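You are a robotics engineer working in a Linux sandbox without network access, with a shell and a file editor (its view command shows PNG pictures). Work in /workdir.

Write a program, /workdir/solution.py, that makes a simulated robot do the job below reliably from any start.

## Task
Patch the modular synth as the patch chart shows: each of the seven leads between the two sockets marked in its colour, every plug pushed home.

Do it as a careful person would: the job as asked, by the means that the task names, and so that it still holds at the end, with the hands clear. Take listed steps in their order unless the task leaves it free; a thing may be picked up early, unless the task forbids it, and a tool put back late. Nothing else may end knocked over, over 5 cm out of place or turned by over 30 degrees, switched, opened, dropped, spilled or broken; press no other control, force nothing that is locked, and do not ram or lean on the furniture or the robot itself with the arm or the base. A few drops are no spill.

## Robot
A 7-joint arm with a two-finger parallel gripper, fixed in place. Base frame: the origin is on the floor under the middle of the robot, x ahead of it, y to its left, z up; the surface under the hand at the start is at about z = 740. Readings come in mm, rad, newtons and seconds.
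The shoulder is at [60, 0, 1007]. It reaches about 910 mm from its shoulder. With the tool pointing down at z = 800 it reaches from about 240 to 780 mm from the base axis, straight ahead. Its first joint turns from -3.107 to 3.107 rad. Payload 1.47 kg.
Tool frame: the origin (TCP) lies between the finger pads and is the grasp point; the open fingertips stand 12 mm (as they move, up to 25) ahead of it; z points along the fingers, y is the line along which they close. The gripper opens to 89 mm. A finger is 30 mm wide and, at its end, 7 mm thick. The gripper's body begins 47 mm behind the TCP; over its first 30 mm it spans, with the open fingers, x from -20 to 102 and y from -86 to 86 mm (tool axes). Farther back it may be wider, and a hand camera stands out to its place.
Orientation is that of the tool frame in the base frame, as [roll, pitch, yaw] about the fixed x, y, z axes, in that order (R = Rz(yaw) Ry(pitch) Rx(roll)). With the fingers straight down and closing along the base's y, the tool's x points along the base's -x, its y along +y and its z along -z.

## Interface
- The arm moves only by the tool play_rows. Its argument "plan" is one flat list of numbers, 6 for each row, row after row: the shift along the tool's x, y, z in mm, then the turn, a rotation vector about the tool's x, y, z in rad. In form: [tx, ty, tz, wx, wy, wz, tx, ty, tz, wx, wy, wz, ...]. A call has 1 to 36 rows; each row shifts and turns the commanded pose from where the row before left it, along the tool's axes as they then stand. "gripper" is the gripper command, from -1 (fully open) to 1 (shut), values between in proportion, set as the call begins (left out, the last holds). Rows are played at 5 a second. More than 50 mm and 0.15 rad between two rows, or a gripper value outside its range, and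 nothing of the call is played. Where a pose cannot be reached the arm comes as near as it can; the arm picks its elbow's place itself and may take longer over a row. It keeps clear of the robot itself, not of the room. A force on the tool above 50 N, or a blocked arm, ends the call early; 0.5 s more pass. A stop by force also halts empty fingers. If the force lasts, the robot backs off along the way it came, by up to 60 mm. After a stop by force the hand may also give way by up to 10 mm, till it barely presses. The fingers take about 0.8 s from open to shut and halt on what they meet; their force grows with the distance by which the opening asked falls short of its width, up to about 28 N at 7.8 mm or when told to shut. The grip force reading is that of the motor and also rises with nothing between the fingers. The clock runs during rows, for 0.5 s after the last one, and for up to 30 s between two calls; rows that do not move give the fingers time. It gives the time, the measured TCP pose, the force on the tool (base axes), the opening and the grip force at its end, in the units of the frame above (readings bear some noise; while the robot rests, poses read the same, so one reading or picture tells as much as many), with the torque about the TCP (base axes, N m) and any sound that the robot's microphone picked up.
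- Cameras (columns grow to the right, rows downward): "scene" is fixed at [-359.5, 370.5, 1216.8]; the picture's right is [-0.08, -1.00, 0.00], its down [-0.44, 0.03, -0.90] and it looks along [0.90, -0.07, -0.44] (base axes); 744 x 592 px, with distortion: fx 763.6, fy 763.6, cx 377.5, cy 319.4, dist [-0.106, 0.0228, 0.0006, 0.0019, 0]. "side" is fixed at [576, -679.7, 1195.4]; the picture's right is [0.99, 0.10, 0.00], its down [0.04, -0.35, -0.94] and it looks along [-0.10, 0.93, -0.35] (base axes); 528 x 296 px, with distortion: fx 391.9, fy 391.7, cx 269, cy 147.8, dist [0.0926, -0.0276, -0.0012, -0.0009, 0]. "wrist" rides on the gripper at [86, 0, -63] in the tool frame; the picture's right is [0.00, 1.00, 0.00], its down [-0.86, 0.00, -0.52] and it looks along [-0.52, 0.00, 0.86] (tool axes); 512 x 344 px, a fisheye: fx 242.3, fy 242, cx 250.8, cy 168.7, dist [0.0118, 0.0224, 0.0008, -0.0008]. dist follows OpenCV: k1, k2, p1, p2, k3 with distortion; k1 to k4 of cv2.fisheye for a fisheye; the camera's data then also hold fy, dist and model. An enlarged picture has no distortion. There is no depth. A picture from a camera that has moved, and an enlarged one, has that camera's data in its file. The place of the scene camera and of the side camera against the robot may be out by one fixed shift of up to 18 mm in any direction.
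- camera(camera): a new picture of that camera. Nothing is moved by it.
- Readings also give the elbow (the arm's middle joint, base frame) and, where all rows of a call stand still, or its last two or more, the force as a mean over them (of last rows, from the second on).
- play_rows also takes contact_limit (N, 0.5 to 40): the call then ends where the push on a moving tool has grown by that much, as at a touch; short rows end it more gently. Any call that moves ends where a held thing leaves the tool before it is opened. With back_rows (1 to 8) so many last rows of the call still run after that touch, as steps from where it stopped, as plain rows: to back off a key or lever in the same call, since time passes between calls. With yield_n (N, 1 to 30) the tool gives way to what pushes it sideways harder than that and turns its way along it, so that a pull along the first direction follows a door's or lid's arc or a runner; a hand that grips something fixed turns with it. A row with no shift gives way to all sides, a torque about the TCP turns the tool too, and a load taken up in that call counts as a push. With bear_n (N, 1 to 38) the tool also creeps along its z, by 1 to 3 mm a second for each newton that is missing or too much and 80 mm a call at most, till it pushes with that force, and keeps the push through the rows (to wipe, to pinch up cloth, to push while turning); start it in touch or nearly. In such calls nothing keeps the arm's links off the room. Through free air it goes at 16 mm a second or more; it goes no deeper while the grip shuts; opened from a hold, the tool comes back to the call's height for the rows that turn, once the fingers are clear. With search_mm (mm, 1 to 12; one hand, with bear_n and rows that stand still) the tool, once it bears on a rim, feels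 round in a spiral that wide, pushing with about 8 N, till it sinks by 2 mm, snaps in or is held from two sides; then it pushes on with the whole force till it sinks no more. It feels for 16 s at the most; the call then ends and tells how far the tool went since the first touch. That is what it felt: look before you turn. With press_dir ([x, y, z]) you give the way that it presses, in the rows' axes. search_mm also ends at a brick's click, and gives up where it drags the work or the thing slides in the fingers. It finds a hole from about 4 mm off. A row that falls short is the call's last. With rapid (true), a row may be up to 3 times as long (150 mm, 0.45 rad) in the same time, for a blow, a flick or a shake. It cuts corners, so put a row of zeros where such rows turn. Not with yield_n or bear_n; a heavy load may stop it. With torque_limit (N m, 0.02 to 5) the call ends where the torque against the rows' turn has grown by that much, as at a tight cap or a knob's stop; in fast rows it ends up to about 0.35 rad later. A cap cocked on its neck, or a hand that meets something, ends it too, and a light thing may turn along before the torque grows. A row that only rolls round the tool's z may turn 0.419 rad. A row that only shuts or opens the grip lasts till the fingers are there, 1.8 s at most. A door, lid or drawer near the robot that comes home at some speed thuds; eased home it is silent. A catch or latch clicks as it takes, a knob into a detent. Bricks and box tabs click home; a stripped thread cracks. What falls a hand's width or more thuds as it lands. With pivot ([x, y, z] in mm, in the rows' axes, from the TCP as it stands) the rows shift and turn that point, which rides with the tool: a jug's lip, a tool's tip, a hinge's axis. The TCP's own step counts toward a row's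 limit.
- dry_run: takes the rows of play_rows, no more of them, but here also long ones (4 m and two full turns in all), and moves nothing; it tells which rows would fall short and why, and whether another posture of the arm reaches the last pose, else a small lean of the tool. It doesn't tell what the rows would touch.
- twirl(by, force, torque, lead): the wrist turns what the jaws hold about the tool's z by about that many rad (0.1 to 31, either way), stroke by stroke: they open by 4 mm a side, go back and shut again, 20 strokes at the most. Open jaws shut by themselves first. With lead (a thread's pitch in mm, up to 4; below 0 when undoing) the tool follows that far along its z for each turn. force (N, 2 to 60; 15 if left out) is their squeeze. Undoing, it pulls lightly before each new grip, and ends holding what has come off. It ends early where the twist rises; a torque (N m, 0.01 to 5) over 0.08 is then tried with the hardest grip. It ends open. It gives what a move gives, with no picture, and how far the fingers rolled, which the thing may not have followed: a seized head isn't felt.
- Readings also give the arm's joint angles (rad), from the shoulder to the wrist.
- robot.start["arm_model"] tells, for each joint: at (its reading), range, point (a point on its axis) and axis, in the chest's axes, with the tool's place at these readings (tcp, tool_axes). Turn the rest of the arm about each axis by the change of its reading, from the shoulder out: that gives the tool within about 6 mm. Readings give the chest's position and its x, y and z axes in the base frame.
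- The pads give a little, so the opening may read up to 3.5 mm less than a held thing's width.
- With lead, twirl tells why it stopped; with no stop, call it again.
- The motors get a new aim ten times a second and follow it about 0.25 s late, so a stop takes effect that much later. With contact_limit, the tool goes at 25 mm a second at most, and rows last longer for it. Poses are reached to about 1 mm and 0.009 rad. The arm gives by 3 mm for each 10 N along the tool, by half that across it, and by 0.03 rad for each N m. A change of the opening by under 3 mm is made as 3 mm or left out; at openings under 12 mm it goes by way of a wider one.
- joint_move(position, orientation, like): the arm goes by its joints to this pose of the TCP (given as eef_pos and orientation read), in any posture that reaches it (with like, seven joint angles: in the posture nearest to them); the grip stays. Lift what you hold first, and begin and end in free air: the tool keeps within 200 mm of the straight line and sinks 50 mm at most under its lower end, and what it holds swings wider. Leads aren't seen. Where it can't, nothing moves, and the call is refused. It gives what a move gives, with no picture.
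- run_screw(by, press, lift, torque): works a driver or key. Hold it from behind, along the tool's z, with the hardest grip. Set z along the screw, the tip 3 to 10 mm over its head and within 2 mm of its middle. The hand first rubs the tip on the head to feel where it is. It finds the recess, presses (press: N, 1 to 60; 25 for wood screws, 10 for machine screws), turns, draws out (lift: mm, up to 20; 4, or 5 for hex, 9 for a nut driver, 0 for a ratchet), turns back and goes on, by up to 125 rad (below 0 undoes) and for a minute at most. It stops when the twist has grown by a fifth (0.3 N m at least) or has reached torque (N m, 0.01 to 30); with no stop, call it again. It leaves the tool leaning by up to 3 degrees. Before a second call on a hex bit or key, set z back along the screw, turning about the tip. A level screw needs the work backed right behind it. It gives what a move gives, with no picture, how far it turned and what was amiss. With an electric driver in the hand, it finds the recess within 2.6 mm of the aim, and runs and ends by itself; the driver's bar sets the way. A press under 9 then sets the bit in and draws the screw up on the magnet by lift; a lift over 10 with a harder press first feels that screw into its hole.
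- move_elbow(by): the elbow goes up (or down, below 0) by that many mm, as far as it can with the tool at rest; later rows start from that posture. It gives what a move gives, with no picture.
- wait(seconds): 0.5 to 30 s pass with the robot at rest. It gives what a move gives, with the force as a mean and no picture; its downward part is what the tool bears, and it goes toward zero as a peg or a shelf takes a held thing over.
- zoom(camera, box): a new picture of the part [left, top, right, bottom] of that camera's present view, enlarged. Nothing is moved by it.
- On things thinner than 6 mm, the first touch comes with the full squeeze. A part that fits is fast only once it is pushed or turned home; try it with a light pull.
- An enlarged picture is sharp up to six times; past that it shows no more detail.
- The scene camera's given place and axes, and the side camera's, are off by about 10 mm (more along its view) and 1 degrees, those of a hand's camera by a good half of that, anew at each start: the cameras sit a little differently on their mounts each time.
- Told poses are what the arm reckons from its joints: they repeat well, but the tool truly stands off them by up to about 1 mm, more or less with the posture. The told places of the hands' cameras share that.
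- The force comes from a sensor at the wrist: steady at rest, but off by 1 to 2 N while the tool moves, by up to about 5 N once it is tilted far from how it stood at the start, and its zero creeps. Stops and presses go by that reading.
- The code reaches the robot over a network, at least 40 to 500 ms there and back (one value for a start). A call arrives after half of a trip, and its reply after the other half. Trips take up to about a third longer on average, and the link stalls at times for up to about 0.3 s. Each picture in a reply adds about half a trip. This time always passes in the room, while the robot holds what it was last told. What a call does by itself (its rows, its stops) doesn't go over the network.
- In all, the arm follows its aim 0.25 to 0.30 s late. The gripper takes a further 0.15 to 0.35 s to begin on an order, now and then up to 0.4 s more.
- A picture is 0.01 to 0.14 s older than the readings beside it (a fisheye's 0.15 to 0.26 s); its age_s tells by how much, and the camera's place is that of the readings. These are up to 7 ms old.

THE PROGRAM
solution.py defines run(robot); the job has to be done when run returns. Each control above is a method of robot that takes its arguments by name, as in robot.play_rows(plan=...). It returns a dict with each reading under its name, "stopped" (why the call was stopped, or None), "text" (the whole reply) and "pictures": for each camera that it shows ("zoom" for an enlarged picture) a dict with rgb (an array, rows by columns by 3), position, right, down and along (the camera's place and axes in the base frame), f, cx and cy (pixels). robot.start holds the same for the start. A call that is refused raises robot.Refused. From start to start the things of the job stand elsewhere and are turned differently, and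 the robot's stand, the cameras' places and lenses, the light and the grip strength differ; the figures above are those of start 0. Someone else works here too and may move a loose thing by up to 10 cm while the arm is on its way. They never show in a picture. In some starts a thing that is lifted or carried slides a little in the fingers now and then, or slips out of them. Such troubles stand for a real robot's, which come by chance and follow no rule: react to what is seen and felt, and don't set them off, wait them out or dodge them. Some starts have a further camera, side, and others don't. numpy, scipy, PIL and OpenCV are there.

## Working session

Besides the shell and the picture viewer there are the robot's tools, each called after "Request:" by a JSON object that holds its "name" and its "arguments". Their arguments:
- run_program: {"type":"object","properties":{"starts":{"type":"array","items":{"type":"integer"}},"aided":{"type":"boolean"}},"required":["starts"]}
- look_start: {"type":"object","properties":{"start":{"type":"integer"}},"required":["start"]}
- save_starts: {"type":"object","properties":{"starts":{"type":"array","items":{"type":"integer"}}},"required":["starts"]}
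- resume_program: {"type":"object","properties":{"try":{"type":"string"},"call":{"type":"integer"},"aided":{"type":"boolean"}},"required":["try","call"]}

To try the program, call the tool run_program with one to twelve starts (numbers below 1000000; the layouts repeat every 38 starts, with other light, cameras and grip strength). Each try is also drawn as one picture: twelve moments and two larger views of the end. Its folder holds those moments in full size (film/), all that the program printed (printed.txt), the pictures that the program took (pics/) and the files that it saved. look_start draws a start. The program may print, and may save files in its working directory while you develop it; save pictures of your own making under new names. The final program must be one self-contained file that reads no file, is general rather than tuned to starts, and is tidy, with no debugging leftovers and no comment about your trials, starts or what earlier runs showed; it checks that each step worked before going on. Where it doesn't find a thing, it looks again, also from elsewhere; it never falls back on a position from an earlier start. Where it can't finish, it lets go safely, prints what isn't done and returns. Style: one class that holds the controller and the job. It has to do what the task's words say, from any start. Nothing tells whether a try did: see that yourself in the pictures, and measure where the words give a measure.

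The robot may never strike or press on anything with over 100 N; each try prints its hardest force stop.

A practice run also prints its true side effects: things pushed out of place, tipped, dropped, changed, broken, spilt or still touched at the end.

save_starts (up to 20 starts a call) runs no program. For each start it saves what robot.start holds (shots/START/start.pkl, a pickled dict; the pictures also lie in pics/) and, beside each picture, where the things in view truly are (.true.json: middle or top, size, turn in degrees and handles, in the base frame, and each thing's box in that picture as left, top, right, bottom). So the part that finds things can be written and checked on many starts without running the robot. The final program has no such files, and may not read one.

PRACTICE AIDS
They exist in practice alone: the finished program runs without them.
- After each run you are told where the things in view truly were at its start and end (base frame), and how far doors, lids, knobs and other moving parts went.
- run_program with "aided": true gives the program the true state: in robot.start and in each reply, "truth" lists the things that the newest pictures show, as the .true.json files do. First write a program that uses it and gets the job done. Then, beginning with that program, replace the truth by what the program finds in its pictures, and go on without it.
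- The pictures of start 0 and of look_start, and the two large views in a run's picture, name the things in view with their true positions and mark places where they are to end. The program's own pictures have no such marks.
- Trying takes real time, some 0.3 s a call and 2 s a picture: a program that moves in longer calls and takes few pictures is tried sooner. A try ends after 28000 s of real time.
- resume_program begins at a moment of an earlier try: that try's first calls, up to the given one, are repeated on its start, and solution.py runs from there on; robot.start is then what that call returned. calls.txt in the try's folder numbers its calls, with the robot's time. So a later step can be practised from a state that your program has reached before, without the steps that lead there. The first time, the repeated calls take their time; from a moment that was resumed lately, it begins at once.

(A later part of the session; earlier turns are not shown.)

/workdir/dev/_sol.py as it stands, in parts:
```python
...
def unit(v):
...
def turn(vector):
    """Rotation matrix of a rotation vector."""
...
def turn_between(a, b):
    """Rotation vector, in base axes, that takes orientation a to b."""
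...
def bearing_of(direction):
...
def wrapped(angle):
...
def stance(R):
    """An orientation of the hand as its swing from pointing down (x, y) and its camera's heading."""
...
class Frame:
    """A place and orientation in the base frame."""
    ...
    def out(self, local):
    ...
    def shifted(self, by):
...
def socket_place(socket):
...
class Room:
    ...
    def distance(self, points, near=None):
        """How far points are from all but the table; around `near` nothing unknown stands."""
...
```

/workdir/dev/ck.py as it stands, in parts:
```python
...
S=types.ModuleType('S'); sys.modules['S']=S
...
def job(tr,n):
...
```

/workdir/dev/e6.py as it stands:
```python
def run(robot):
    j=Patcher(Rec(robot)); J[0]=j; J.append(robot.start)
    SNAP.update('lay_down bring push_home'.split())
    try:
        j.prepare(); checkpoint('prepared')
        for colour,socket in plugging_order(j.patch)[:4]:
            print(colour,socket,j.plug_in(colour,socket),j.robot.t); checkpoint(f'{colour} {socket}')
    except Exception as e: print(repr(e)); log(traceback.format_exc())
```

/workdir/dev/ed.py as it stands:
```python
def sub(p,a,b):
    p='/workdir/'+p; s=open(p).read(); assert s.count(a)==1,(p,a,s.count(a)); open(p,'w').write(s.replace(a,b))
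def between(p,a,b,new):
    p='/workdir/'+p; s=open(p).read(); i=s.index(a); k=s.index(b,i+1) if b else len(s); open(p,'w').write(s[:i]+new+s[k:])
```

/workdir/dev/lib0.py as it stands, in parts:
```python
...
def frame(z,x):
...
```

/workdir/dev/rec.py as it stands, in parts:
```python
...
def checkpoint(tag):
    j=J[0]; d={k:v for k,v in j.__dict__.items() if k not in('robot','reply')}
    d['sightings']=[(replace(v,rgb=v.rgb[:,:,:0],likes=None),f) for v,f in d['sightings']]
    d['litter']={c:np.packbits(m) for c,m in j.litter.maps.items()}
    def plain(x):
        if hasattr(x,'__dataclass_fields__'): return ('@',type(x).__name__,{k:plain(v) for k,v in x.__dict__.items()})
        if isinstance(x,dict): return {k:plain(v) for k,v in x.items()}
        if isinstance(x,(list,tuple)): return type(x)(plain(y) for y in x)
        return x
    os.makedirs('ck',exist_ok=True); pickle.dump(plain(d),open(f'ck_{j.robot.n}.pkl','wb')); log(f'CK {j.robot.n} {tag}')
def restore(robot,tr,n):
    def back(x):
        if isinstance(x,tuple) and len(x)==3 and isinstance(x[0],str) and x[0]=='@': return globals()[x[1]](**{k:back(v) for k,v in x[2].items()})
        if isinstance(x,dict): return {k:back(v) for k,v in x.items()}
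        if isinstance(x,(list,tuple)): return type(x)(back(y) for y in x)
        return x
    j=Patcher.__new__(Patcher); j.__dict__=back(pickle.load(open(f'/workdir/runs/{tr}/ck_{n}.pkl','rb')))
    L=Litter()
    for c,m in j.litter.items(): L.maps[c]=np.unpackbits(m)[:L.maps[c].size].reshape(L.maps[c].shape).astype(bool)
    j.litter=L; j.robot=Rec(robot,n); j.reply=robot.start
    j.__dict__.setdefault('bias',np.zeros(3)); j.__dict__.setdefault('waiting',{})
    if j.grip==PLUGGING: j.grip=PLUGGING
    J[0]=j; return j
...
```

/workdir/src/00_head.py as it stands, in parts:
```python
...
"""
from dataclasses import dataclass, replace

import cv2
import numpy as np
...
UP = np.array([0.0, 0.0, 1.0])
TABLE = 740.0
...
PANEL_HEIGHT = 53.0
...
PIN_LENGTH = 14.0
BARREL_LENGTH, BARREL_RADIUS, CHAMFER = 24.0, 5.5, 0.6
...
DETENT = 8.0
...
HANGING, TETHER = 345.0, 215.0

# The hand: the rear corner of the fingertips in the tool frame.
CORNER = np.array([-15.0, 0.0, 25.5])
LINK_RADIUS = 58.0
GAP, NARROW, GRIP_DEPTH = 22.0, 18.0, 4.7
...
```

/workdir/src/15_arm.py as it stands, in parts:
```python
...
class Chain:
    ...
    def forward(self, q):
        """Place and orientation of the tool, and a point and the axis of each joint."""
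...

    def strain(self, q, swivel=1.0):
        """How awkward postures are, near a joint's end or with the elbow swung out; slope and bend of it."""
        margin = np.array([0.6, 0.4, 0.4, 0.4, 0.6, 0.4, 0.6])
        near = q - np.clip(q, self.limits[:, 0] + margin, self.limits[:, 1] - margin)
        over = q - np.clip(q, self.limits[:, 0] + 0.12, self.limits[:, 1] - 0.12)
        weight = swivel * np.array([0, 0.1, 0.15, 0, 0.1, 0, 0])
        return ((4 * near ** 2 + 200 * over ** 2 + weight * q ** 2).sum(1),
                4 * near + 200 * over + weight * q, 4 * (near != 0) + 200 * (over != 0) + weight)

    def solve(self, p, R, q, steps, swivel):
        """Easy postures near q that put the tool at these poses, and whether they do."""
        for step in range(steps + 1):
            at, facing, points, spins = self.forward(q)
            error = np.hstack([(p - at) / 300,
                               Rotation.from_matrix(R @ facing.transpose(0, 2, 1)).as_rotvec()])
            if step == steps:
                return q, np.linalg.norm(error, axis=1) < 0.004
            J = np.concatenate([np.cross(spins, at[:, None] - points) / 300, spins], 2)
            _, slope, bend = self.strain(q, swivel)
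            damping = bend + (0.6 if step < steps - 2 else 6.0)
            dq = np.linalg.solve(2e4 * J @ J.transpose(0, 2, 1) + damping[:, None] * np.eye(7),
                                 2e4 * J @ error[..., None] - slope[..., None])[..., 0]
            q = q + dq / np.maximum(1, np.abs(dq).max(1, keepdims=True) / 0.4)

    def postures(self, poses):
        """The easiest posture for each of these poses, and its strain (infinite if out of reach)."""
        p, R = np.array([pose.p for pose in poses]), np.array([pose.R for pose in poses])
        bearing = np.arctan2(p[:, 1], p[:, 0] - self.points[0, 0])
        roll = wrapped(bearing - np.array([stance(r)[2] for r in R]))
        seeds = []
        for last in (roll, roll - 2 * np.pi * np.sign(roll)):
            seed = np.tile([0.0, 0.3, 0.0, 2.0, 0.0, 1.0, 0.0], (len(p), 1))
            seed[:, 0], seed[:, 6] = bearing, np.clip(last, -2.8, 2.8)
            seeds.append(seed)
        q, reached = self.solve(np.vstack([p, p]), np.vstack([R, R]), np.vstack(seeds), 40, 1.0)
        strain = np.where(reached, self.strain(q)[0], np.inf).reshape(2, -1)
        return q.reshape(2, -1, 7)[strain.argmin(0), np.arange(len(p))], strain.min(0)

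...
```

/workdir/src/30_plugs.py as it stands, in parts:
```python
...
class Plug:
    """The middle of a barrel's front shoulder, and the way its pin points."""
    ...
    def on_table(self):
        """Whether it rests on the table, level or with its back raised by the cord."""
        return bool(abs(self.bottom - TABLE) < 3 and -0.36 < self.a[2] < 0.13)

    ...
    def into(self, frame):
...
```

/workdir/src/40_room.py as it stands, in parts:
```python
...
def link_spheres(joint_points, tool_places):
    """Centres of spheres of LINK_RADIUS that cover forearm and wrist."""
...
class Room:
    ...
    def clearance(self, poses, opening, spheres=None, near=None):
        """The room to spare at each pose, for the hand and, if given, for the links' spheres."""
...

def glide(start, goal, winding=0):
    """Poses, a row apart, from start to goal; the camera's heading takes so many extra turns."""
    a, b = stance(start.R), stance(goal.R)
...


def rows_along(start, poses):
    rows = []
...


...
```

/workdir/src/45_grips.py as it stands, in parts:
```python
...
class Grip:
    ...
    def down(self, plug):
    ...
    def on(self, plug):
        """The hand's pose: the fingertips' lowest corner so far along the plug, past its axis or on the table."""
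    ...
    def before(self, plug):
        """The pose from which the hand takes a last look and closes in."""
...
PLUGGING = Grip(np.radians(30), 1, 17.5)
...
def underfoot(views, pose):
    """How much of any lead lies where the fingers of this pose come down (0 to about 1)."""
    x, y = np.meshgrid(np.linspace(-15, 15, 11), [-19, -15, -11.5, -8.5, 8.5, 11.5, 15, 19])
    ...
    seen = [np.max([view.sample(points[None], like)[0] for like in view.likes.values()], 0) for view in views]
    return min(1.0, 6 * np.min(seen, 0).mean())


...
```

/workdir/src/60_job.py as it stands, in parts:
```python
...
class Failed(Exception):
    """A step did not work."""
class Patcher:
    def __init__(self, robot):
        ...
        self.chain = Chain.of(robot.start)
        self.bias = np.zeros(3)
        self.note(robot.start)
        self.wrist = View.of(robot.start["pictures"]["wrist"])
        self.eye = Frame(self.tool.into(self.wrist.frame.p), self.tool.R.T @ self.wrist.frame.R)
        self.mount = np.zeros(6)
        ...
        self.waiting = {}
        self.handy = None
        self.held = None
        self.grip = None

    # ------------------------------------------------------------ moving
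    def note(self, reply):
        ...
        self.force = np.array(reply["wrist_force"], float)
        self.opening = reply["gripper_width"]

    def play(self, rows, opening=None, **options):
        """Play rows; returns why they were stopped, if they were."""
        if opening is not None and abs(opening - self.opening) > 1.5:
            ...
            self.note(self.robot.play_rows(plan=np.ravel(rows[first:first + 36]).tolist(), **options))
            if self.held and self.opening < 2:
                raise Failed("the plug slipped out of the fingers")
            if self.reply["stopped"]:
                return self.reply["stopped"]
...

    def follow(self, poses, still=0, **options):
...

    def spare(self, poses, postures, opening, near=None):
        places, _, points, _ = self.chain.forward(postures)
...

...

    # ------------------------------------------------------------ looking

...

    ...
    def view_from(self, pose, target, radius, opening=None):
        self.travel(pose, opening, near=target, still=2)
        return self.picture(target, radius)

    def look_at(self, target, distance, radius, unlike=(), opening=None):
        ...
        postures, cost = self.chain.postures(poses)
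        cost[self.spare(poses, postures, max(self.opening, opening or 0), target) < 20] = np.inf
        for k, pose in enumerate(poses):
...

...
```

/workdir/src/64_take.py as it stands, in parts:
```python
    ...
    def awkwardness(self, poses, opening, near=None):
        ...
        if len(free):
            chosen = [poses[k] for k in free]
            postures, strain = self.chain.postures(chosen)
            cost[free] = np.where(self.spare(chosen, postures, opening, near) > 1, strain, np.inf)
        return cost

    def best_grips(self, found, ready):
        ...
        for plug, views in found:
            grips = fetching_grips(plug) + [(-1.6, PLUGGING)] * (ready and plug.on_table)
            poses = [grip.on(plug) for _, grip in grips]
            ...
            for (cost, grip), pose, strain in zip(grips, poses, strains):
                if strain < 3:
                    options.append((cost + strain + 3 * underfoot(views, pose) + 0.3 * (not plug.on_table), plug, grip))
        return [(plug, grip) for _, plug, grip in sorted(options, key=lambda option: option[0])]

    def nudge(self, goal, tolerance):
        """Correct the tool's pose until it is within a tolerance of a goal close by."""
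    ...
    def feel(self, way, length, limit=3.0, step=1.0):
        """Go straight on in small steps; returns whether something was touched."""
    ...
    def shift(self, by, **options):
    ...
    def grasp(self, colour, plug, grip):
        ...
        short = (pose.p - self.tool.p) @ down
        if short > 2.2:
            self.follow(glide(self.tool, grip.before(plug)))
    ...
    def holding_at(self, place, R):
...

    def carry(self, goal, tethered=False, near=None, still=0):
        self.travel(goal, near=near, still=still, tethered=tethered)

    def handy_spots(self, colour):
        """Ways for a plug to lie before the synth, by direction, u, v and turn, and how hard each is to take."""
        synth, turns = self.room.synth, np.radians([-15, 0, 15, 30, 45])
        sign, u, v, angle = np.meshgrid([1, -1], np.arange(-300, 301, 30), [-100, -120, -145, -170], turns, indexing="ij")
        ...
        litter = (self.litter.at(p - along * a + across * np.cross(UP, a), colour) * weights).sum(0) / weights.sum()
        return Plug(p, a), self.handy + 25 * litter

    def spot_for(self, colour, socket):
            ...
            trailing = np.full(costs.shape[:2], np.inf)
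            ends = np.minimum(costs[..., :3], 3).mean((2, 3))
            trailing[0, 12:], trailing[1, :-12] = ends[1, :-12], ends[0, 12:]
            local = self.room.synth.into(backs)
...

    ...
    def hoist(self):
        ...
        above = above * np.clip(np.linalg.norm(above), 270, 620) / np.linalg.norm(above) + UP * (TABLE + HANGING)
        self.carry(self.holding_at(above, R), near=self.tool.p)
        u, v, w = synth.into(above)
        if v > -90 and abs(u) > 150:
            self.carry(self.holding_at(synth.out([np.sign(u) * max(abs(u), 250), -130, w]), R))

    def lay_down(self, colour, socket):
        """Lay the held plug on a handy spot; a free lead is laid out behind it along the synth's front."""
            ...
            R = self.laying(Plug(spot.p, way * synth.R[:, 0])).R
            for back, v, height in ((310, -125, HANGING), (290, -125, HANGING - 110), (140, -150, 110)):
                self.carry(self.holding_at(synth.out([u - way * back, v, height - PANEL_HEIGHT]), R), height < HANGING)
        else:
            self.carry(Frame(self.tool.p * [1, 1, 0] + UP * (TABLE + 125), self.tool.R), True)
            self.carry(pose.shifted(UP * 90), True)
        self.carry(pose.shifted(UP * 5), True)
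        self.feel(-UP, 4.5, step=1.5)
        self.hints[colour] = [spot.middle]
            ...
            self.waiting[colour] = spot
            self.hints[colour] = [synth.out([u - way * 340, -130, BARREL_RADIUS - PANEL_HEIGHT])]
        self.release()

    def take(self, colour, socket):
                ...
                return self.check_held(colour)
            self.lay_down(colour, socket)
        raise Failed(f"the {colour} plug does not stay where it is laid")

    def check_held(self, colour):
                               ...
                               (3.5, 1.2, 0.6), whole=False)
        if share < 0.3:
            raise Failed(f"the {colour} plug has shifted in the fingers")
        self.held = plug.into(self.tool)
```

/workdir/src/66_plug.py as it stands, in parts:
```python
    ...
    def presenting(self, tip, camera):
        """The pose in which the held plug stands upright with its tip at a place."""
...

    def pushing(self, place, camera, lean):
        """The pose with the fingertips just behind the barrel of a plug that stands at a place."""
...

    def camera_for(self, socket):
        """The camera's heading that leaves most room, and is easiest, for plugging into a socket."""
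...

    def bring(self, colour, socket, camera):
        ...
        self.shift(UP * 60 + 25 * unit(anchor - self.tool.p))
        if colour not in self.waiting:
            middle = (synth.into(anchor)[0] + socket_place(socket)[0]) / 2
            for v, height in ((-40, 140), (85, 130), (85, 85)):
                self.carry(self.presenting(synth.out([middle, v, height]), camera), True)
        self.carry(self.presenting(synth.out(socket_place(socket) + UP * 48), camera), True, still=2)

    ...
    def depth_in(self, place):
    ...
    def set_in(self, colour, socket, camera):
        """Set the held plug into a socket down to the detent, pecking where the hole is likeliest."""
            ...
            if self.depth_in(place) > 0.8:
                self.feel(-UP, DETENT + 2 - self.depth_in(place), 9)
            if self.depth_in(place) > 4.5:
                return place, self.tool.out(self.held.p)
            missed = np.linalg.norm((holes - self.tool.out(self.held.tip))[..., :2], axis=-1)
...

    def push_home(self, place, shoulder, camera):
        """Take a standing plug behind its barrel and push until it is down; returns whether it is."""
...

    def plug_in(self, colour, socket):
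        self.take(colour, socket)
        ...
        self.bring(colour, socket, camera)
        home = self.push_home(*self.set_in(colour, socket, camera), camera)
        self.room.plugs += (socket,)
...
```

```bash
cd /workdir/dev; python3 - <<'E'
from ed import *
between('src/15_arm.py','    def postures(',None,'''    def postures(self, poses, like=None, pull=0.0):
        """The easiest posture for each pose, drawn toward a given one, and its cost (infinite if out of reach)."""
        p, R = np.array([pose.p for pose in poses]), np.array([pose.R for pose in poses])
        bearing = np.arctan2(p[:, 1], p[:, 0] - self.points[0, 0])
        roll = wrapped(bearing - np.array([stance(r)[2] for r in R]))
        seeds = [] if like is None else [np.tile(like, (len(p), 1))]
        for last in (roll, roll - 2 * np.pi * np.sign(roll)):
            seeds.append(np.tile([0.0, 0.3, 0.0, 2.0, 0.0, 1.0, 0.0], (len(p), 1)))
            seeds[-1][:, 0], seeds[-1][:, 6] = bearing, np.clip(last, -2.8, 2.8)
        q, reached = self.solve(np.vstack([p] * len(seeds)), np.vstack([R] * len(seeds)), np.vstack(seeds))
        cost = self.strain(q)[0] + (0 if like is None else pull * np.linalg.norm(q - like, axis=1))
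        cost = np.where(reached, cost, np.inf).reshape(len(seeds), -1)
        return q.reshape(len(seeds), -1, 7)[cost.argmin(0), np.arange(len(p))], cost.min(0)

    def sweep(self, first, last, height):
        """Postures from one to another; the tool goes round the base, this high over its lower end."""
        ends = self.forward(np.array([first, last]))[0]
        tops = np.maximum(ends[:, 2], ends[:, 2].min() + height)
        knots = np.cumsum([0, tops[0] - ends[0, 2], np.linalg.norm(ends[1] - ends[0]) + 150 * np.abs(last - first).max(),
                           tops[1] - ends[1, 2]]) + np.arange(4)

        def between(*values):
            return np.interp(np.linspace(0, knots[-1], 49), knots, values)

        radius = between(*np.repeat(np.hypot(ends[:, 0], ends[:, 1]), 2))
        bearing = between(*np.repeat(bearing_of(ends.T), 2))
        p = np.column_stack([radius * np.cos(bearing), radius * np.sin(bearing), between(ends[0, 2], *tops, ends[1, 2])])
        q = first + np.outer(between(0, 0, 1, 1), last - first)
        for _ in range(10):
            at, _, points, spins = self.forward(q)
            J = np.cross(spins, at[:, None] - points)
            dq = (J @ np.linalg.solve(J.transpose(0, 2, 1) @ J + 3000 * np.eye(3), (p - at)[..., None]))[..., 0]
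            q = np.clip(q + dq / np.maximum(1, np.abs(dq).max(1, keepdims=True) / 0.3), *(self.limits + [0.08, -0.08]).T)
        return np.vstack([first, q[1:-1], last])
''')
sub('src/15_arm.py','def strain(self, q, swivel=1.0):','def strain(self, q):')
sub('src/15_arm.py','weight = swivel * np.array(','weight = np.array(')
sub('src/15_arm.py','def solve(self, p, R, q, steps, swivel):','def solve(self, p, R, q, steps=40):')
sub('src/15_arm.py','self.strain(q, swivel)','self.strain(q)')
between('src/40_room.py','def glide(','def rows_along(','''def glide(start, goal):
    """Poses, a row apart, straight from start to goal."""
    twist = turn_between(start.R, goal.R)
    count = int(max(np.linalg.norm(goal.p - start.p) / 45, np.linalg.norm(twist) / 0.135)) + 1
    return [Frame(start.p + (goal.p - start.p) * share, turn(twist * share) @ start.R)
            for share in np.arange(1, count + 1) / count]


''')
between('src/60_job.py','    def spare(','    # ------------------------------------------------------------ looking','''    def spare(self, postures, opening, near=None):
        """The room to spare for hand and links in each of these postures."""
        places, facings, points, _ = self.chain.forward(postures)
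        return self.room.clearance([Frame(*pose) for pose in zip(places, facings)], opening,
                                   link_spheres(points, places), near)

    def stops_along(self, track, opening, near, stray):
        """Few postures of a track between which the joints can go straight, or None if it isn't clear."""
        places = self.chain.forward(track)[0]
        ends = self.spare(track[[0, -1]], opening, near)
        stops = [0]
        while stops[-1] < len(track) - 1:
            for k in range(len(track) - 1, stops[-1], -3):
                line = np.linspace(track[stops[-1]], track[k], k - stops[-1] + 1)
                at = self.chain.forward(line)[0]
                off = np.linalg.norm(at[:, None] - places, axis=-1)
                if off.min(1).max() > stray or at[:, 2].min() < at[[0, -1], 2].min() - 25:
                    continue
                if (self.spare(line, opening, near) >= np.minimum((ends + 0.12 * off[:, [0, -1]]).min(1) - 3, 25)).all():
                    stops.append(k)
                    break
            else:
                return None
        return track[stops[1:]]

    def travel(self, goal, opening=None, near=None, tethered=False):
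        """Go by the joints through free air to an easy posture at a pose."""
        width = max(self.opening, opening or 0)
        last, cost = self.chain.postures([goal], self.joints, 0.4 if tethered else 0.08)
        for height in (0, 50, 100) if tethered else (0, 70, 150, 260):
            if not np.isfinite(cost[0]):
                break
            stops = self.stops_along(self.chain.sweep(self.joints, last[0], height), width, near, 25 if self.held else 80)
            if stops is None:
                continue
            poses = [Frame(*pose) for pose in zip(*self.chain.forward(stops)[:2])][:-1] + [goal]
            try:
                for pose, posture in zip(poses, stops):
                    self.note(self.robot.joint_move(position=(pose.p - self.bias).tolist(), like=posture.tolist(),
                                                    orientation=Rotation.from_matrix(pose.R).as_euler("xyz").tolist()))
                    if self.reply["stopped"]:
                        raise Failed(self.reply["stopped"])
            except self.robot.Refused:
                continue
            if opening is not None and abs(opening - self.opening) > 1.5:
                self.play([np.zeros(6)] * 4, opening)
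            return
        raise Failed("there is no clear way")

''')
sub('src/60_job.py','''            if self.held and self.opening < 2:
                raise Failed("the plug slipped out of the fingers")
''','')
sub('src/60_job.py','''        self.opening = reply["gripper_width"]
''','''        self.opening = reply["gripper_width"]
        if self.held and self.opening < 2:
            raise Failed("the plug slipped out of the fingers")
''')
sub('src/60_job.py','''        self.bias = np.zeros(3)
        self.note(''','''        self.bias = np.zeros(3)
        self.held = None
        self.grip = None
        self.note(''')
sub('src/60_job.py','''        self.handy = None
        self.held = None
        self.grip = None
''','''        self.handy = None
        self.random = np.random.default_rng(0)
        self.doubt = 0.0
''')
sub('src/60_job.py','''        self.travel(pose, opening, near=target, still=2)
''','''        self.travel(pose, opening, near=target)
        self.play([np.zeros(6)])
''')
sub('src/60_job.py',"self.spare(poses, postures, max(","self.spare(postures, max(")
sub('src/64_take.py','''            chosen = [poses[k] for k in free]
            postures, strain = self.chain.postures(chosen)
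            cost[free] = np.where(self.spare(chosen, postures, opening, near) > 1, strain, np.inf)''','''            postures, strain = self.chain.postures([poses[k] for k in free])
            cost[free] = np.where(self.spare(postures, opening, near) > 1, strain, np.inf)''')
between('src/64_take.py','    def carry(','    def handy_spots(','')
s=open('/workdir/src/64_take.py').read()
s=s.replace('self.carry(self.holding_at(above, R), near=self.tool.p)','self.travel(self.holding_at(above, R), near=self.tool.p)').replace('self.carry(self.holding_at(synth.out([np.sign','self.travel(self.holding_at(synth.out([np.sign')
s=s.replace('''            for back, v, height in ((310, -125, HANGING), (290, -125, HANGING - 110), (140, -150, 110)):
                self.carry(self.holding_at(synth.out([u - way * back, v, height - PANEL_HEIGHT]), R), height < HANGING)
        else:
            self.carry(Frame(self.tool.p * [1, 1, 0] + UP * (TABLE + 125), self.tool.R), True)
            self.carry(pose.shifted(UP * 90), True)
        self.carry(pose.shifted(UP * 5), True)
''','''            for back, v, height in ((280, -135, HANGING), (260, -135, HANGING - 120), (130, -150, 110)):
                self.travel(self.holding_at(synth.out([u - way * back, v, height - PANEL_HEIGHT]), R),
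                            tethered=height < HANGING)
        else:
            self.shift(UP * max(0, TABLE + 125 - self.tool.p[2]))
            self.travel(pose.shifted(UP * 90), tethered=True)
        self.travel(pose.shifted(UP * 25), tethered=True)
        self.follow(glide(self.tool, pose.shifted(UP * 5)))
''')
s=s.replace('u - way * 340, -130,','u - way * 275, -105,').replace('np.radians([-15, 0, 15, 30, 45])','np.radians([-15, 0, 15, 30, 45, 60])')
s=s.replace('''            ends = np.minimum(costs[..., :3], 3).mean((2, 3))
            trailing[0, 12:], trailing[1, :-12] = ends[1, :-12], ends[0, 12:]''','''            ends = np.minimum(costs[:, :, :2, 3:5], 3).mean((2, 3))
            trailing[0, 9:], trailing[1, :-9] = ends[1, :-9], ends[0, 9:]''')
s=s.replace('return Plug(p, a), self.handy + 25 * litter','return Plug(p, a), self.handy + 25 * litter + self.doubt * self.random.random(u.shape[:2])[..., None, None]')
s=s.replace('''[(-1.6, PLUGGING)] * (ready and plug.on_table)''','''[(-1.6, PLUGGING)] * (ready and plug.on_table and plug.a[2] < 0.13)''')
s=s.replace('''                if strain < 3:
                    options.append((cost + strain + 3 * underfoot(views, pose) + 0.3 * (not plug.on_table), plug, grip))''','''                if strain < (1.5 if grip is PLUGGING else 3):
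                    cost += strain + 2 * underfoot(views, pose) + 0.3 * (not plug.on_table)
                    options.append((cost + self.doubt * self.random.random(), plug, grip))''')
s=s.replace('if short > 2.2:','if short > (1.8 if grip is PLUGGING else 3.2):')
s=s.replace('''        if share < 0.3:
            raise Failed(f"the {colour} plug has shifted in the fingers")
        self.held = plug.into(self.tool)''','''        if share > 0.65:
            self.held = plug.into(self.tool)''')
s=s.replace('''            self.lay_down(colour, socket)
        raise''','''            self.lay_down(colour, socket)
            self.doubt += 0.4
        raise''')
open('/workdir/src/64_take.py','w').write(s)
sub('src/45_grips.py','return min(1.0, 6 * np.min(seen, 0).mean())','return np.sqrt(6 * np.min(seen, 0).mean())')
sub('src/45_grips.py',' come down (0 to about 1).',' come down.')
sub('src/30_plugs.py','''on the table, level or with its back raised by the cord."""
        return bool(abs(self.bottom - TABLE) < 3 and -0.36 < self.a[2] < 0.13)''','''on the table, level or tipped a little by its cord."""
        return bool(abs(self.bottom - TABLE) < 3 and abs(self.a[2]) < 0.36)''')
sub('src/66_plug.py','''                self.carry(self.presenting(synth.out([middle, v, height]), camera), True)
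        self.carry(self.presenting(synth.out(socket_place(socket) + UP * 48), camera), True, still=2)''','''                self.travel(self.presenting(synth.out([middle, v, height]), camera), tethered=True)
        self.travel(self.presenting(synth.out(socket_place(socket) + UP * 48), camera), tethered=True)
        self.play([np.zeros(6)])''')
sub('src/66_plug.py','''                self.feel(-UP, DETENT + 2 - self.depth_in(place), 9)
            if self.depth_in(place) > 4.5:
                return place, self.tool.out(self.held.p)''','''                self.feel(-UP, DETENT + 6 - self.depth_in(place), 12)
            if self.depth_in(place) > 5:
                return place''')
between('src/66_plug.py','    def pushing(','    def camera_for(','''    def pushing(self, shoulder):
        """The pose, as the hand stands, with the fingertips' ends just behind the barrel of a standing plug."""
        return Frame(shoulder + UP * (BARREL_LENGTH + 4) - self.tool.R @ LEDGE, self.tool.R)

''')
between('src/66_plug.py','    def push_home(','    def plug_in(','''    def push_home(self, place, depth):
        """Take a standing plug behind its barrel and push until it is down; returns whether it is."""
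        self.held = None
        self.play([np.zeros(6)] * 3, opening=NARROW)
        self.nudge(self.pushing(place + UP * (PIN_LENGTH - depth)), 0.6)
        self.play([np.zeros(6)] * 2, opening=0)
        rock = np.r_[unit(self.tool.R[:, 0] * [1, 1, 0]) @ self.tool.R, 0, 0, 0]
        for force, rocks in ((14, 0), (22, 0), (30, 0), (38, 0), (38, 1)):
            rows = np.outer([1, 1, -1, -1, -1, -1, 1, 1] if rocks else [0] * 6, 1.3 * rock)
            self.play(rows, bear_n=force, yield_n=6, press_dir=(-UP @ self.tool.R).tolist())
            home = self.tool.out(LEDGE)[2] < place[2] + BARREL_LENGTH + 3
            if home:
                break
        home = home and 5 < self.opening < 8.5
        self.shift(UP * 0.3 * max(0, self.force[2]))
        self.play([np.zeros(6)] * 3, opening=NARROW)
        self.shift(70 * unit(UP - self.tool.R[:, 2]))
        return home

''')
sub('src/66_plug.py',"        home = self.push_home(*self.set_in(colour, socket, camera), camera)","""        place = self.set_in(colour, socket, camera)
        home = self.push_home(place, np.clip(self.depth_in(place), DETENT, PIN_LENGTH))
        self.doubt = 0.0""")
sub('src/00_head.py','''# The hand: the rear corner of the fingertips in the tool frame.
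CORNER = np.array([-15.0, 0.0, 25.5])''','''# The hand: the rear corner of the fingertips, and the point of their ends that pushes, in the tool frame.
CORNER, LEDGE = np.array([-15.0, 0.0, 25.5]), np.array([-5.0, 0.0, 25.5])''')
sub('dev/rec.py',"j.__dict__.setdefault('waiting',{})","j.random=np.random.default_rng(1); j.__dict__.setdefault('doubt',0.0)")
sub('dev/rec.py',"if k not in('robot','reply')}","if k not in('robot','reply','random')}")
sub('dev/e6.py',"print(colour,socket,j.plug_in(colour,socket),j.robot.t); checkpoint(f'{colour} {socket}')","ok=j.plug_in(colour,socket); print(colour,socket,ok,j.robot.t); checkpoint(f'{colour} {socket}')\n            if not ok: break")
E
grep -n "carry\|from_stance\|stance(" ../src/*.py | cut -c1-140; cat > t1.py <<'E'
from ck import *
import time
j=job('020_start5',sorted(int(f.split('_')[-1][:-4]) for f in glob.glob('/workdir/runs/020_start5/ck_*.pkl'))[0])
j.random=np.random.default_rng(0); j.doubt=0
class R:
    class Refused(Exception): pass
    def joint_move(s,position,like,orientation):
        print('   jm',np.round(position),np.round(like,1)); return {'eef_pos':position,'orientation':orientation,'joint angles':like,'wrist_force':[0,0,0],'gripper_width':22 if not j.held else 10,'stopped':None}
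j.robot=R()
pl=S.Plug(np.array([388,-385,745.5]),S.unit([.55,-.83,0]))
t=time.time(); j.travel(S.PLUGGING.before(pl),near=pl.p); print(time.time()-t)
j.travel(S.PLUGGING.on(pl).shifted(S.UP*60),near=pl.p)
j.held=S.Plug(np.array([-2.6,0,38.5]),S.unit([.47,0,.88])); j.opening=10
t=time.time(); j.travel(j.presenting(j.room.synth.out(S.socket_place((1,0))+S.UP*48),-3.13),tethered=True); print(time.time()-t)
j.held=None
pl=S.Plug(np.array([350,-50,745.5]),S.unit([.2,.97,0]))
t=time.time(); j.travel(S.PLUGGING.before(pl),near=pl.p); print(time.time()-t)
pl=S.Plug(np.array([350,-250,745.5]),S.unit([.2,-.97,0]))
t=time.time(); j.travel(S.PLUGGING.before(pl),near=pl.p); print(time.time()-t)
E
python3 t1.py
```

```text
../src/10_geom.py:44:def stance(R):
../src/10_geom.py:51:def from_stance(values):
../src/15_arm.py:60:        roll = wrapped(bearing - np.array([stance(r)[2] for r in R]))
../src/40_room.py:12:def box_distance(points, low, high):
../src/40_room.py:47:    def distance(self, points, near=None):
../src/40_room.py:50:        gap = np.minimum(box_distance(local, (-CASE_U, CASE_V[0], -99), (CASE_U, CASE_V[1], 2)),
../src/40_room.py:51:                         box_distance(local, (-170, KNOB_V - 12, 0), (170, KNOB_V + 12, 20)))
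../src/40_room.py:52:        gap = np.minimum(gap, box_distance(self.chart.into(points), *CHART_BOX))
../src/40_room.py:68:        gap = (np.minimum(self.distance(points, near), points[..., 2] - TABLE + 4) - room).min(1)
../src/40_room.py:70:            links = np.minimum(self.distance(spheres, near), spheres[..., 2] - TABLE)
../src/40_room.py:76:        return self.distance(line, point).min() < 0
../src/60_job.py:137:        poses = [self.eye_pose(target, distance, from_stance(np.r_[outward * lean, camera]))
../src/60_job.py:138:                 for camera in stance(self.tool.R)[2] + np.radians(np.arange(0, 360, 30))
../src/62_find.py:17:        return abs(u) < 480 and abs(v) < 330 and self.room.distance(plug.middle[None], plug.middle)[0] > -2
../src/62_find.py:31:                        on_top = self.room.distance(plug.middle[None] - UP * 20, plug.middle)[0] < 10
../src/64_take.py:126:        synth, R = self.room.synth, leaning(stance(self.tool.R)[2], 0)
   jm [ 400. -363.  912.] [-0.6 -0.1 -0.2  2.6  0.2 -0.  -0.9]
   jm [ 349. -326.  799.] [-0.5  0.7 -0.2  2.8  0.2 -1.3  0.2]
0.045819759368896484
   jm [ 371. -358.  826.] [-0.7  0.5 -0.   2.7  0.2 -1.2  0.1]Traceback (most recent call last):
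  File "/workdir/dev/t1.py", line 14, in <module>
    t=time.time(); j.travel(j.presenting(j.room.synth.out(S.socket_place((1,0))+S.UP*48),-3.13),tethered=True); print(time.time()-t)
                   ~~~~~~~~^^^^^^^^^^^^^^^^^^^^^^^^^^^^^^^^^^^^^^^^^^^^^^^^^^^^^^^^^^^^^^^^^^^^^^^^^^^^^^^^^^^
  File "<string>", line 985, in travel
S.Failed: there is no clear way
```

```bash
cd /workdir/dev; python3 - <<'E' 2>&1 | tail -42
s=open('t1.py').read(); exec(s[:s.index("t=time.time(); j.travel(j.presenting")])
g=j.presenting(j.room.synth.out(S.socket_place((1,0))+S.UP*48),-3.13)
last,c=j.chain.postures([g],j.joints,.4); print(last,c)
for h in (0,100):
    tr=j.chain.sweep(j.joints,last[0],h); sp=j.spare(tr,10); P,R_=j.chain.forward(tr)[:2]
    for k in range(0,49,3): print(h,j.room.synth.into(P[k]).round(),R_[k][:,2]@j.room.synth.R,R_[k][:,0]@j.room.synth.R,sp[k].round())
E
```

```text
   jm [ 400. -363.  912.] [-0.6 -0.1 -0.2  2.6  0.2 -0.  -0.9]
   jm [ 349. -326.  799.] [-0.5  0.7 -0.2  2.8  0.2 -1.3  0.2]
0.0399472713470459
   jm [ 371. -358.  826.] [-0.7  0.5 -0.   2.7  0.2 -1.2  0.1]
[[-0.61 -0.38  0.77  2.76  0.85  0.24  2.53]] [1.46]
0 [ 206. -103.   33.] [ 0.73  0.47 -0.5 ] [0.42 0.27 0.87] 43.0
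0 [186. -88.  37.] [ 0.69  0.49 -0.54] [0.54 0.15 0.83] 26.0
0 [165. -74.  41.] [ 0.65  0.5  -0.57] [0.65 0.03 0.76] 19.0
0 [143. -61.  45.] [ 0.6   0.52 -0.61] [ 0.74 -0.08  0.67] 17.0
0 [121. -49.  49.] [ 0.56  0.53 -0.64] [ 0.81 -0.18  0.56] 15.0
0 [ 99. -39.  53.] [ 0.51  0.54 -0.67] [ 0.86 -0.28  0.43] 19.0
0 [ 76. -29.  56.] [ 0.46  0.55 -0.7 ] [ 0.88 -0.37  0.3 ] 21.0
0 [ 53. -21.  60.] [ 0.41  0.55 -0.72] [ 0.88 -0.45  0.16] 14.0
0 [ 30. -14.  64.] [ 0.37  0.55 -0.75] [ 0.85 -0.52  0.03] 7.0
0 [ 6. -8. 68.] [ 0.32  0.55 -0.77] [ 0.8  -0.59 -0.09] 1.0
0 [-17.  -4.  72.] [ 0.27  0.55 -0.79] [ 0.73 -0.65 -0.2 ] 1.0
0 [-41.  -0.  76.] [ 0.22  0.54 -0.81] [ 0.64 -0.71 -0.3 ] 7.0
0 [-65.   2.  79.] [ 0.17  0.53 -0.83] [ 0.53 -0.76 -0.38] 13.0
0 [-88.   3.  83.] [ 0.13  0.52 -0.85] [ 0.41 -0.81 -0.43] 18.0
0 [-112.    3.   87.] [ 0.08  0.5  -0.86] [ 0.27 -0.84 -0.47] 22.0
0 [-135.    1.   91.] [ 0.04  0.49 -0.87] [ 0.14 -0.87 -0.48] 26.0
0 [-158.   -1.   95.] [ 0.    0.47 -0.88] [-0.   -0.88 -0.47] 29.0
100 [ 206. -103.   33.] [ 0.73  0.47 -0.5 ] [0.42 0.27 0.87] 43.0
100 [ 206. -103.   89.] [ 0.77  0.5  -0.38] [0.33 0.19 0.92] 40.0
100 [201. -99. 133.] [ 0.79  0.53 -0.29] [0.29 0.1  0.95] 22.0
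100 [177. -82. 133.] [ 0.75  0.56 -0.35] [ 0.44 -0.04  0.9 ] 29.0
100 [152. -66. 133.] [ 0.7   0.59 -0.4 ] [ 0.59 -0.15  0.8 ] 17.0
100 [126. -52. 133.] [ 0.65  0.61 -0.45] [ 0.7  -0.25  0.66] 6.0
100 [ 99. -39. 133.] [ 0.59  0.63 -0.5 ] [ 0.79 -0.34  0.51] -5.0
100 [ 72. -28. 133.] [ 0.54  0.64 -0.55] [ 0.84 -0.41  0.34] -9.0
100 [ 45. -19. 133.] [ 0.48  0.65 -0.59] [ 0.86 -0.48  0.17] -2.0
100 [ 17. -11. 133.] [ 0.42  0.65 -0.63] [ 0.84 -0.54  0.  ] 5.0
100 [-11.  -5. 133.] [ 0.36  0.65 -0.67] [ 0.79 -0.6  -0.15] 11.0
100 [-39.  -1. 133.] [ 0.3   0.64 -0.71] [ 0.7  -0.65 -0.29] 16.0
100 [-67.   2. 133.] [ 0.24  0.62 -0.74] [ 0.58 -0.71 -0.41] 21.0
100 [-94.   3. 133.] [ 0.18  0.61 -0.77] [ 0.44 -0.76 -0.49] 23.0
100 [-122.    2.  133.] [ 0.13  0.58 -0.8 ] [ 0.28 -0.8  -0.54] 25.0
100 [-150.    0.  133.] [ 0.07  0.56 -0.83] [ 0.11 -0.83 -0.55] 28.0
100 [-158.   -1.   95.] [ 0.    0.47 -0.88] [-0.   -0.88 -0.47] 29.0
```

```bash
cd /workdir/dev; python3 - <<'E'
from ed import *
sub('src/15_arm.py','''    def sweep(self, first, last, height):
        """Postures from one to another; the tool goes round the base, this high over its lower end."""''','''    def sweep(self, first, last, height, bowed):
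        """Postures from one to another; the tool goes straight or round the base, this high over its lower end."""''')
between('src/15_arm.py','        radius = between(','        q = first + np.outer(','''        p = np.column_stack([between(*np.repeat(ends[:, 0], 2)), between(*np.repeat(ends[:, 1], 2)),
                             between(ends[0, 2], *tops, ends[1, 2])])
        if bowed:
            p[:, :2] = unit(p[:, :2]) * between(*np.repeat(np.hypot(ends[:, 0], ends[:, 1]), 2))[:, None]
''')
between('src/60_job.py','        for height in (0, 50, 100) if tethered','            if stops is None:','''        for height, bowed in product((0, 50, 100) if tethered else (0, 70, 150, 260), (False, True)):
            if not np.isfinite(cost[0]):
                break
            track = self.chain.sweep(self.joints, last[0], height, bowed)
            stops = self.stops_along(track, width, near, 25 if self.held else 80)
''')
sub('src/60_job.py','.min(1) - 3, 25)).all()','.min(1) - 3, 18)).all()')
sub('src/00_head.py','from dataclasses import dataclass, replace\n','from dataclasses import dataclass, replace\nfrom itertools import product\n')
between('src/66_plug.py','        if colour not in self.waiting:','        self.play([np.zeros(6)])','''        u, v, _ = socket_place(socket)
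        way = [(u, -110, 48)]
        if colour not in self.waiting:
            middle = (synth.into(anchor)[0] + u) / 2
            way = [(middle, -110, 70), (middle, 0, 130), (middle, 60, 110), (middle, 60, 70)]
        for place in way + [(u, v, 48)]:
            self.travel(self.presenting(synth.out(place), camera), tethered=True)
''')
E
sed -i 's/+S.UP\*48)/+[0,-130,48])/' t1.py; python3 t1.py; python3 - <<'E'
from ck import *
j=job('020_start5',sorted(int(f.split('_')[-1][:-4]) for f in glob.glob('/workdir/runs/020_start5/ck_*.pkl'))[0])
j.held=S.Plug(np.array([-2.6,0,38.5]),S.unit([.47,0,.88]))
print(j.room.synth.into(j.room.chart.p))
for u in (-140,0,140): print([j.room.clearance([j.presenting(j.room.synth.out([u,v,h]),-3.13)],10)[0].round() for v,h in ((0,130),(60,110),(60,70),(85,85),(19,48))])
E
```

```text
   jm [ 393. -357.  896.] [-0.6 -0.  -0.2  2.7  0.2 -0.3 -0.8]
   jm [ 349. -326.  799.] [-0.5  0.7 -0.2  2.8  0.2 -1.3  0.2]
0.033295392990112305
   jm [ 371. -358.  826.] [-0.7  0.5 -0.   2.7  0.2 -1.2  0.1]
[  5.71 228.43  99.48]
[np.float64(145.0), np.float64(109.0), np.float64(71.0), np.float64(82.0), np.float64(63.0)]
[np.float64(145.0), np.float64(109.0), np.float64(71.0), np.float64(82.0), np.float64(63.0)]
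[np.float64(145.0), np.float64(109.0), np.float64(71.0), np.float64(82.0), np.float64(63.0)]Traceback (most recent call last):
  File "/workdir/dev/t1.py", line 14, in <module>
    t=time.time(); j.travel(j.presenting(j.room.synth.out(S.socket_place((1,0))+[0,-130,48]),-3.13),tethered=True); print(time.time()-t)
                   ~~~~~~~~^^^^^^^^^^^^^^^^^^^^^^^^^^^^^^^^^^^^^^^^^^^^^^^^^^^^^^^^^^^^^^^^^^^^^^^^^^^^^^^^^^^^^^^
  File "<string>", line 988, in travel
S.Failed: there is no clear way
```

```bash
cd /workdir/dev; python3 - <<'E' 2>&1 | tail -22
s=open('t1.py').read(); exec(s[:s.index("t=time.time(); j.travel(j.presenting")])
g=j.presenting(j.room.synth.out([-157,-110,48]),-3.13)
last,c=j.chain.postures([g],j.joints,.4); print(last,c)
for h,b in ((0,0),(100,0)):
    tr=j.chain.sweep(j.joints,last[0],h,b); sp=j.spare(tr,10); P,R_,pts,_=j.chain.forward(tr)
    sph=S.link_spheres(pts,P)
    for k in range(0,49,6): print(h,j.room.synth.into(P[k]).round(),tr[k].round(1),sp[k].round(),j.room.clearance([S.Frame(P[k],R_[k])],10).round(),(j.room.distance(sph[k])-58).round())
E
```

```text
   jm [ 349. -326.  799.] [-0.5  0.7 -0.2  2.8  0.2 -1.3  0.2]
0.030255556106567383
   jm [ 371. -358.  826.] [-0.7  0.5 -0.   2.7  0.2 -1.2  0.1]
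[[ 1.06 -0.69 -0.57  2.86  2.11 -0.69  1.28]] [1.85]
0 [ 206. -103.   33.] [-0.7  0.5 -0.   2.7  0.2 -1.2  0.1] 43.0 [43.] [ 60.  68.  76.  83. 144. 122.]
0 [ 161. -106.   41.] [-0.5  0.4 -0.1  2.8  0.5 -1.1  0.2] 34.0 [46.] [ 34.  43.  52.  59. 135. 101.]
0 [ 115. -110.   49.] [-0.2  0.3 -0.1  2.9  0.7 -1.   0.4] 21.0 [51.] [ 21.  22.  33.  43. 113.  82.]
0 [  70. -113.   56.] [ 0.1  0.2 -0.1  3.   1.  -0.9  0.5] 1.0 [57.] [37.  1. 19. 34. 93. 67.]
0 [  24. -117.   64.] [ 0.3  0.  -0.2  3.   1.2 -0.8  0.7] -20.0 [65.] [ 54. -20.   9.  31.  75.  52.]
0 [ -21. -120.   72.] [ 0.6 -0.2 -0.3  3.   1.5 -0.7  0.8] -10.0 [73.] [ 67. -10.   1.  35.  59.  37.]
0 [ -67. -124.   79.] [ 0.8 -0.4 -0.4  3.   1.7 -0.7  1. ] -4.0 [58.] [75. 10. -4. 42. 47. 25.]
0 [-112. -127.   87.] [ 0.9 -0.5 -0.5  2.9  1.9 -0.7  1.1] -7.0 [63.] [77. 26. -7. 48. 41. 19.]
0 [-157. -130.   95.] [ 1.1 -0.7 -0.6  2.9  2.1 -0.7  1.3] -0.0 [52.] [73. 36. -0. 53. 41. 20.]
100 [ 206. -103.   33.] [-0.7  0.5 -0.   2.7  0.2 -1.2  0.1] 43.0 [43.] [ 60.  68.  76.  83. 144. 122.]
100 [ 206. -103.  131.] [-0.7  0.3 -0.   2.8  0.3 -1.3  0.1] 26.0 [118.] [ 26.  44.  62.  76. 142. 100.]
100 [ 152. -107.  133.] [-0.4  0.2 -0.1  2.9  0.6 -1.2  0.2] 11.0 [118.] [ 35.  11.  31.  47. 110.  72.]
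100 [  96. -111.  133.] [-0.1  0.1 -0.1  3.   0.9 -1.1  0.4] -16.0 [118.] [ 49. -16.   8.  28.  82.  49.]
100 [  41. -115.  133.] [ 0.2 -0.1 -0.1  3.1  1.2 -1.   0.6] -20.0 [91.] [ 61. -20.  -8.  19.  58.  29.]
100 [ -14. -120.  133.] [ 0.5 -0.3 -0.2  3.   1.5 -0.9  0.8] -16.0 [59.] [ 71.  -2. -16.  24.  39.  14.]
100 [ -69. -124.  133.] [ 0.8 -0.5 -0.3  3.   1.8 -0.9  1. ] -17.0 [48.] [ 77.  20. -17.  36.  29.   5.]
100 [-124. -128.  133.] [ 1.  -0.7 -0.4  2.9  2.  -0.8  1.2] 5.0 [54.] [77. 41.  5. 44. 29.  5.]
100 [-157. -130.   95.] [ 1.1 -0.7 -0.6  2.9  2.1 -0.7  1.3] -0.0 [52.] [73. 36. -0. 53. 41. 20.]
```

```bash
cd /workdir; ls; wc -l src/*.py; ls dev; ls runs | tail -8
```

```text
dev
pics
runs
shots
solution.py
src
start0
   54 src/00_head.py
  141 src/10_geom.py
   90 src/15_arm.py
  142 src/20_synth.py
   58 src/25_chart.py
  209 src/30_plugs.py
  115 src/40_room.py
   75 src/45_grips.py
  228 src/60_job.py
   72 src/62_find.py
  179 src/64_take.py
  119 src/66_plug.py
 1482 total
_sol.py
cal12.pkl
ck.py
coarse.pkl
col.py
data.py
e1.py
e2.py
e3.py
e4.py
e5.py
e6.py
e7.py
e8.py
ed.py
geo.py
kin.py
lib0.py
load.py
mk.py
montage.py
out
rec.py
show.sh
t1.py
t_cal.py
t_ch.py
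t_ch0.py
t_coarse.py
t_col.py
t_gr.py
t_held.py
t_held2.py
t_kin.py
t_pl.py
t_pl2.py
t_pl3.py
t_pl4.py
017_start0
018_start0
019_start0
020_start0
020_start1
020_start5
020_start8
021_start0
```

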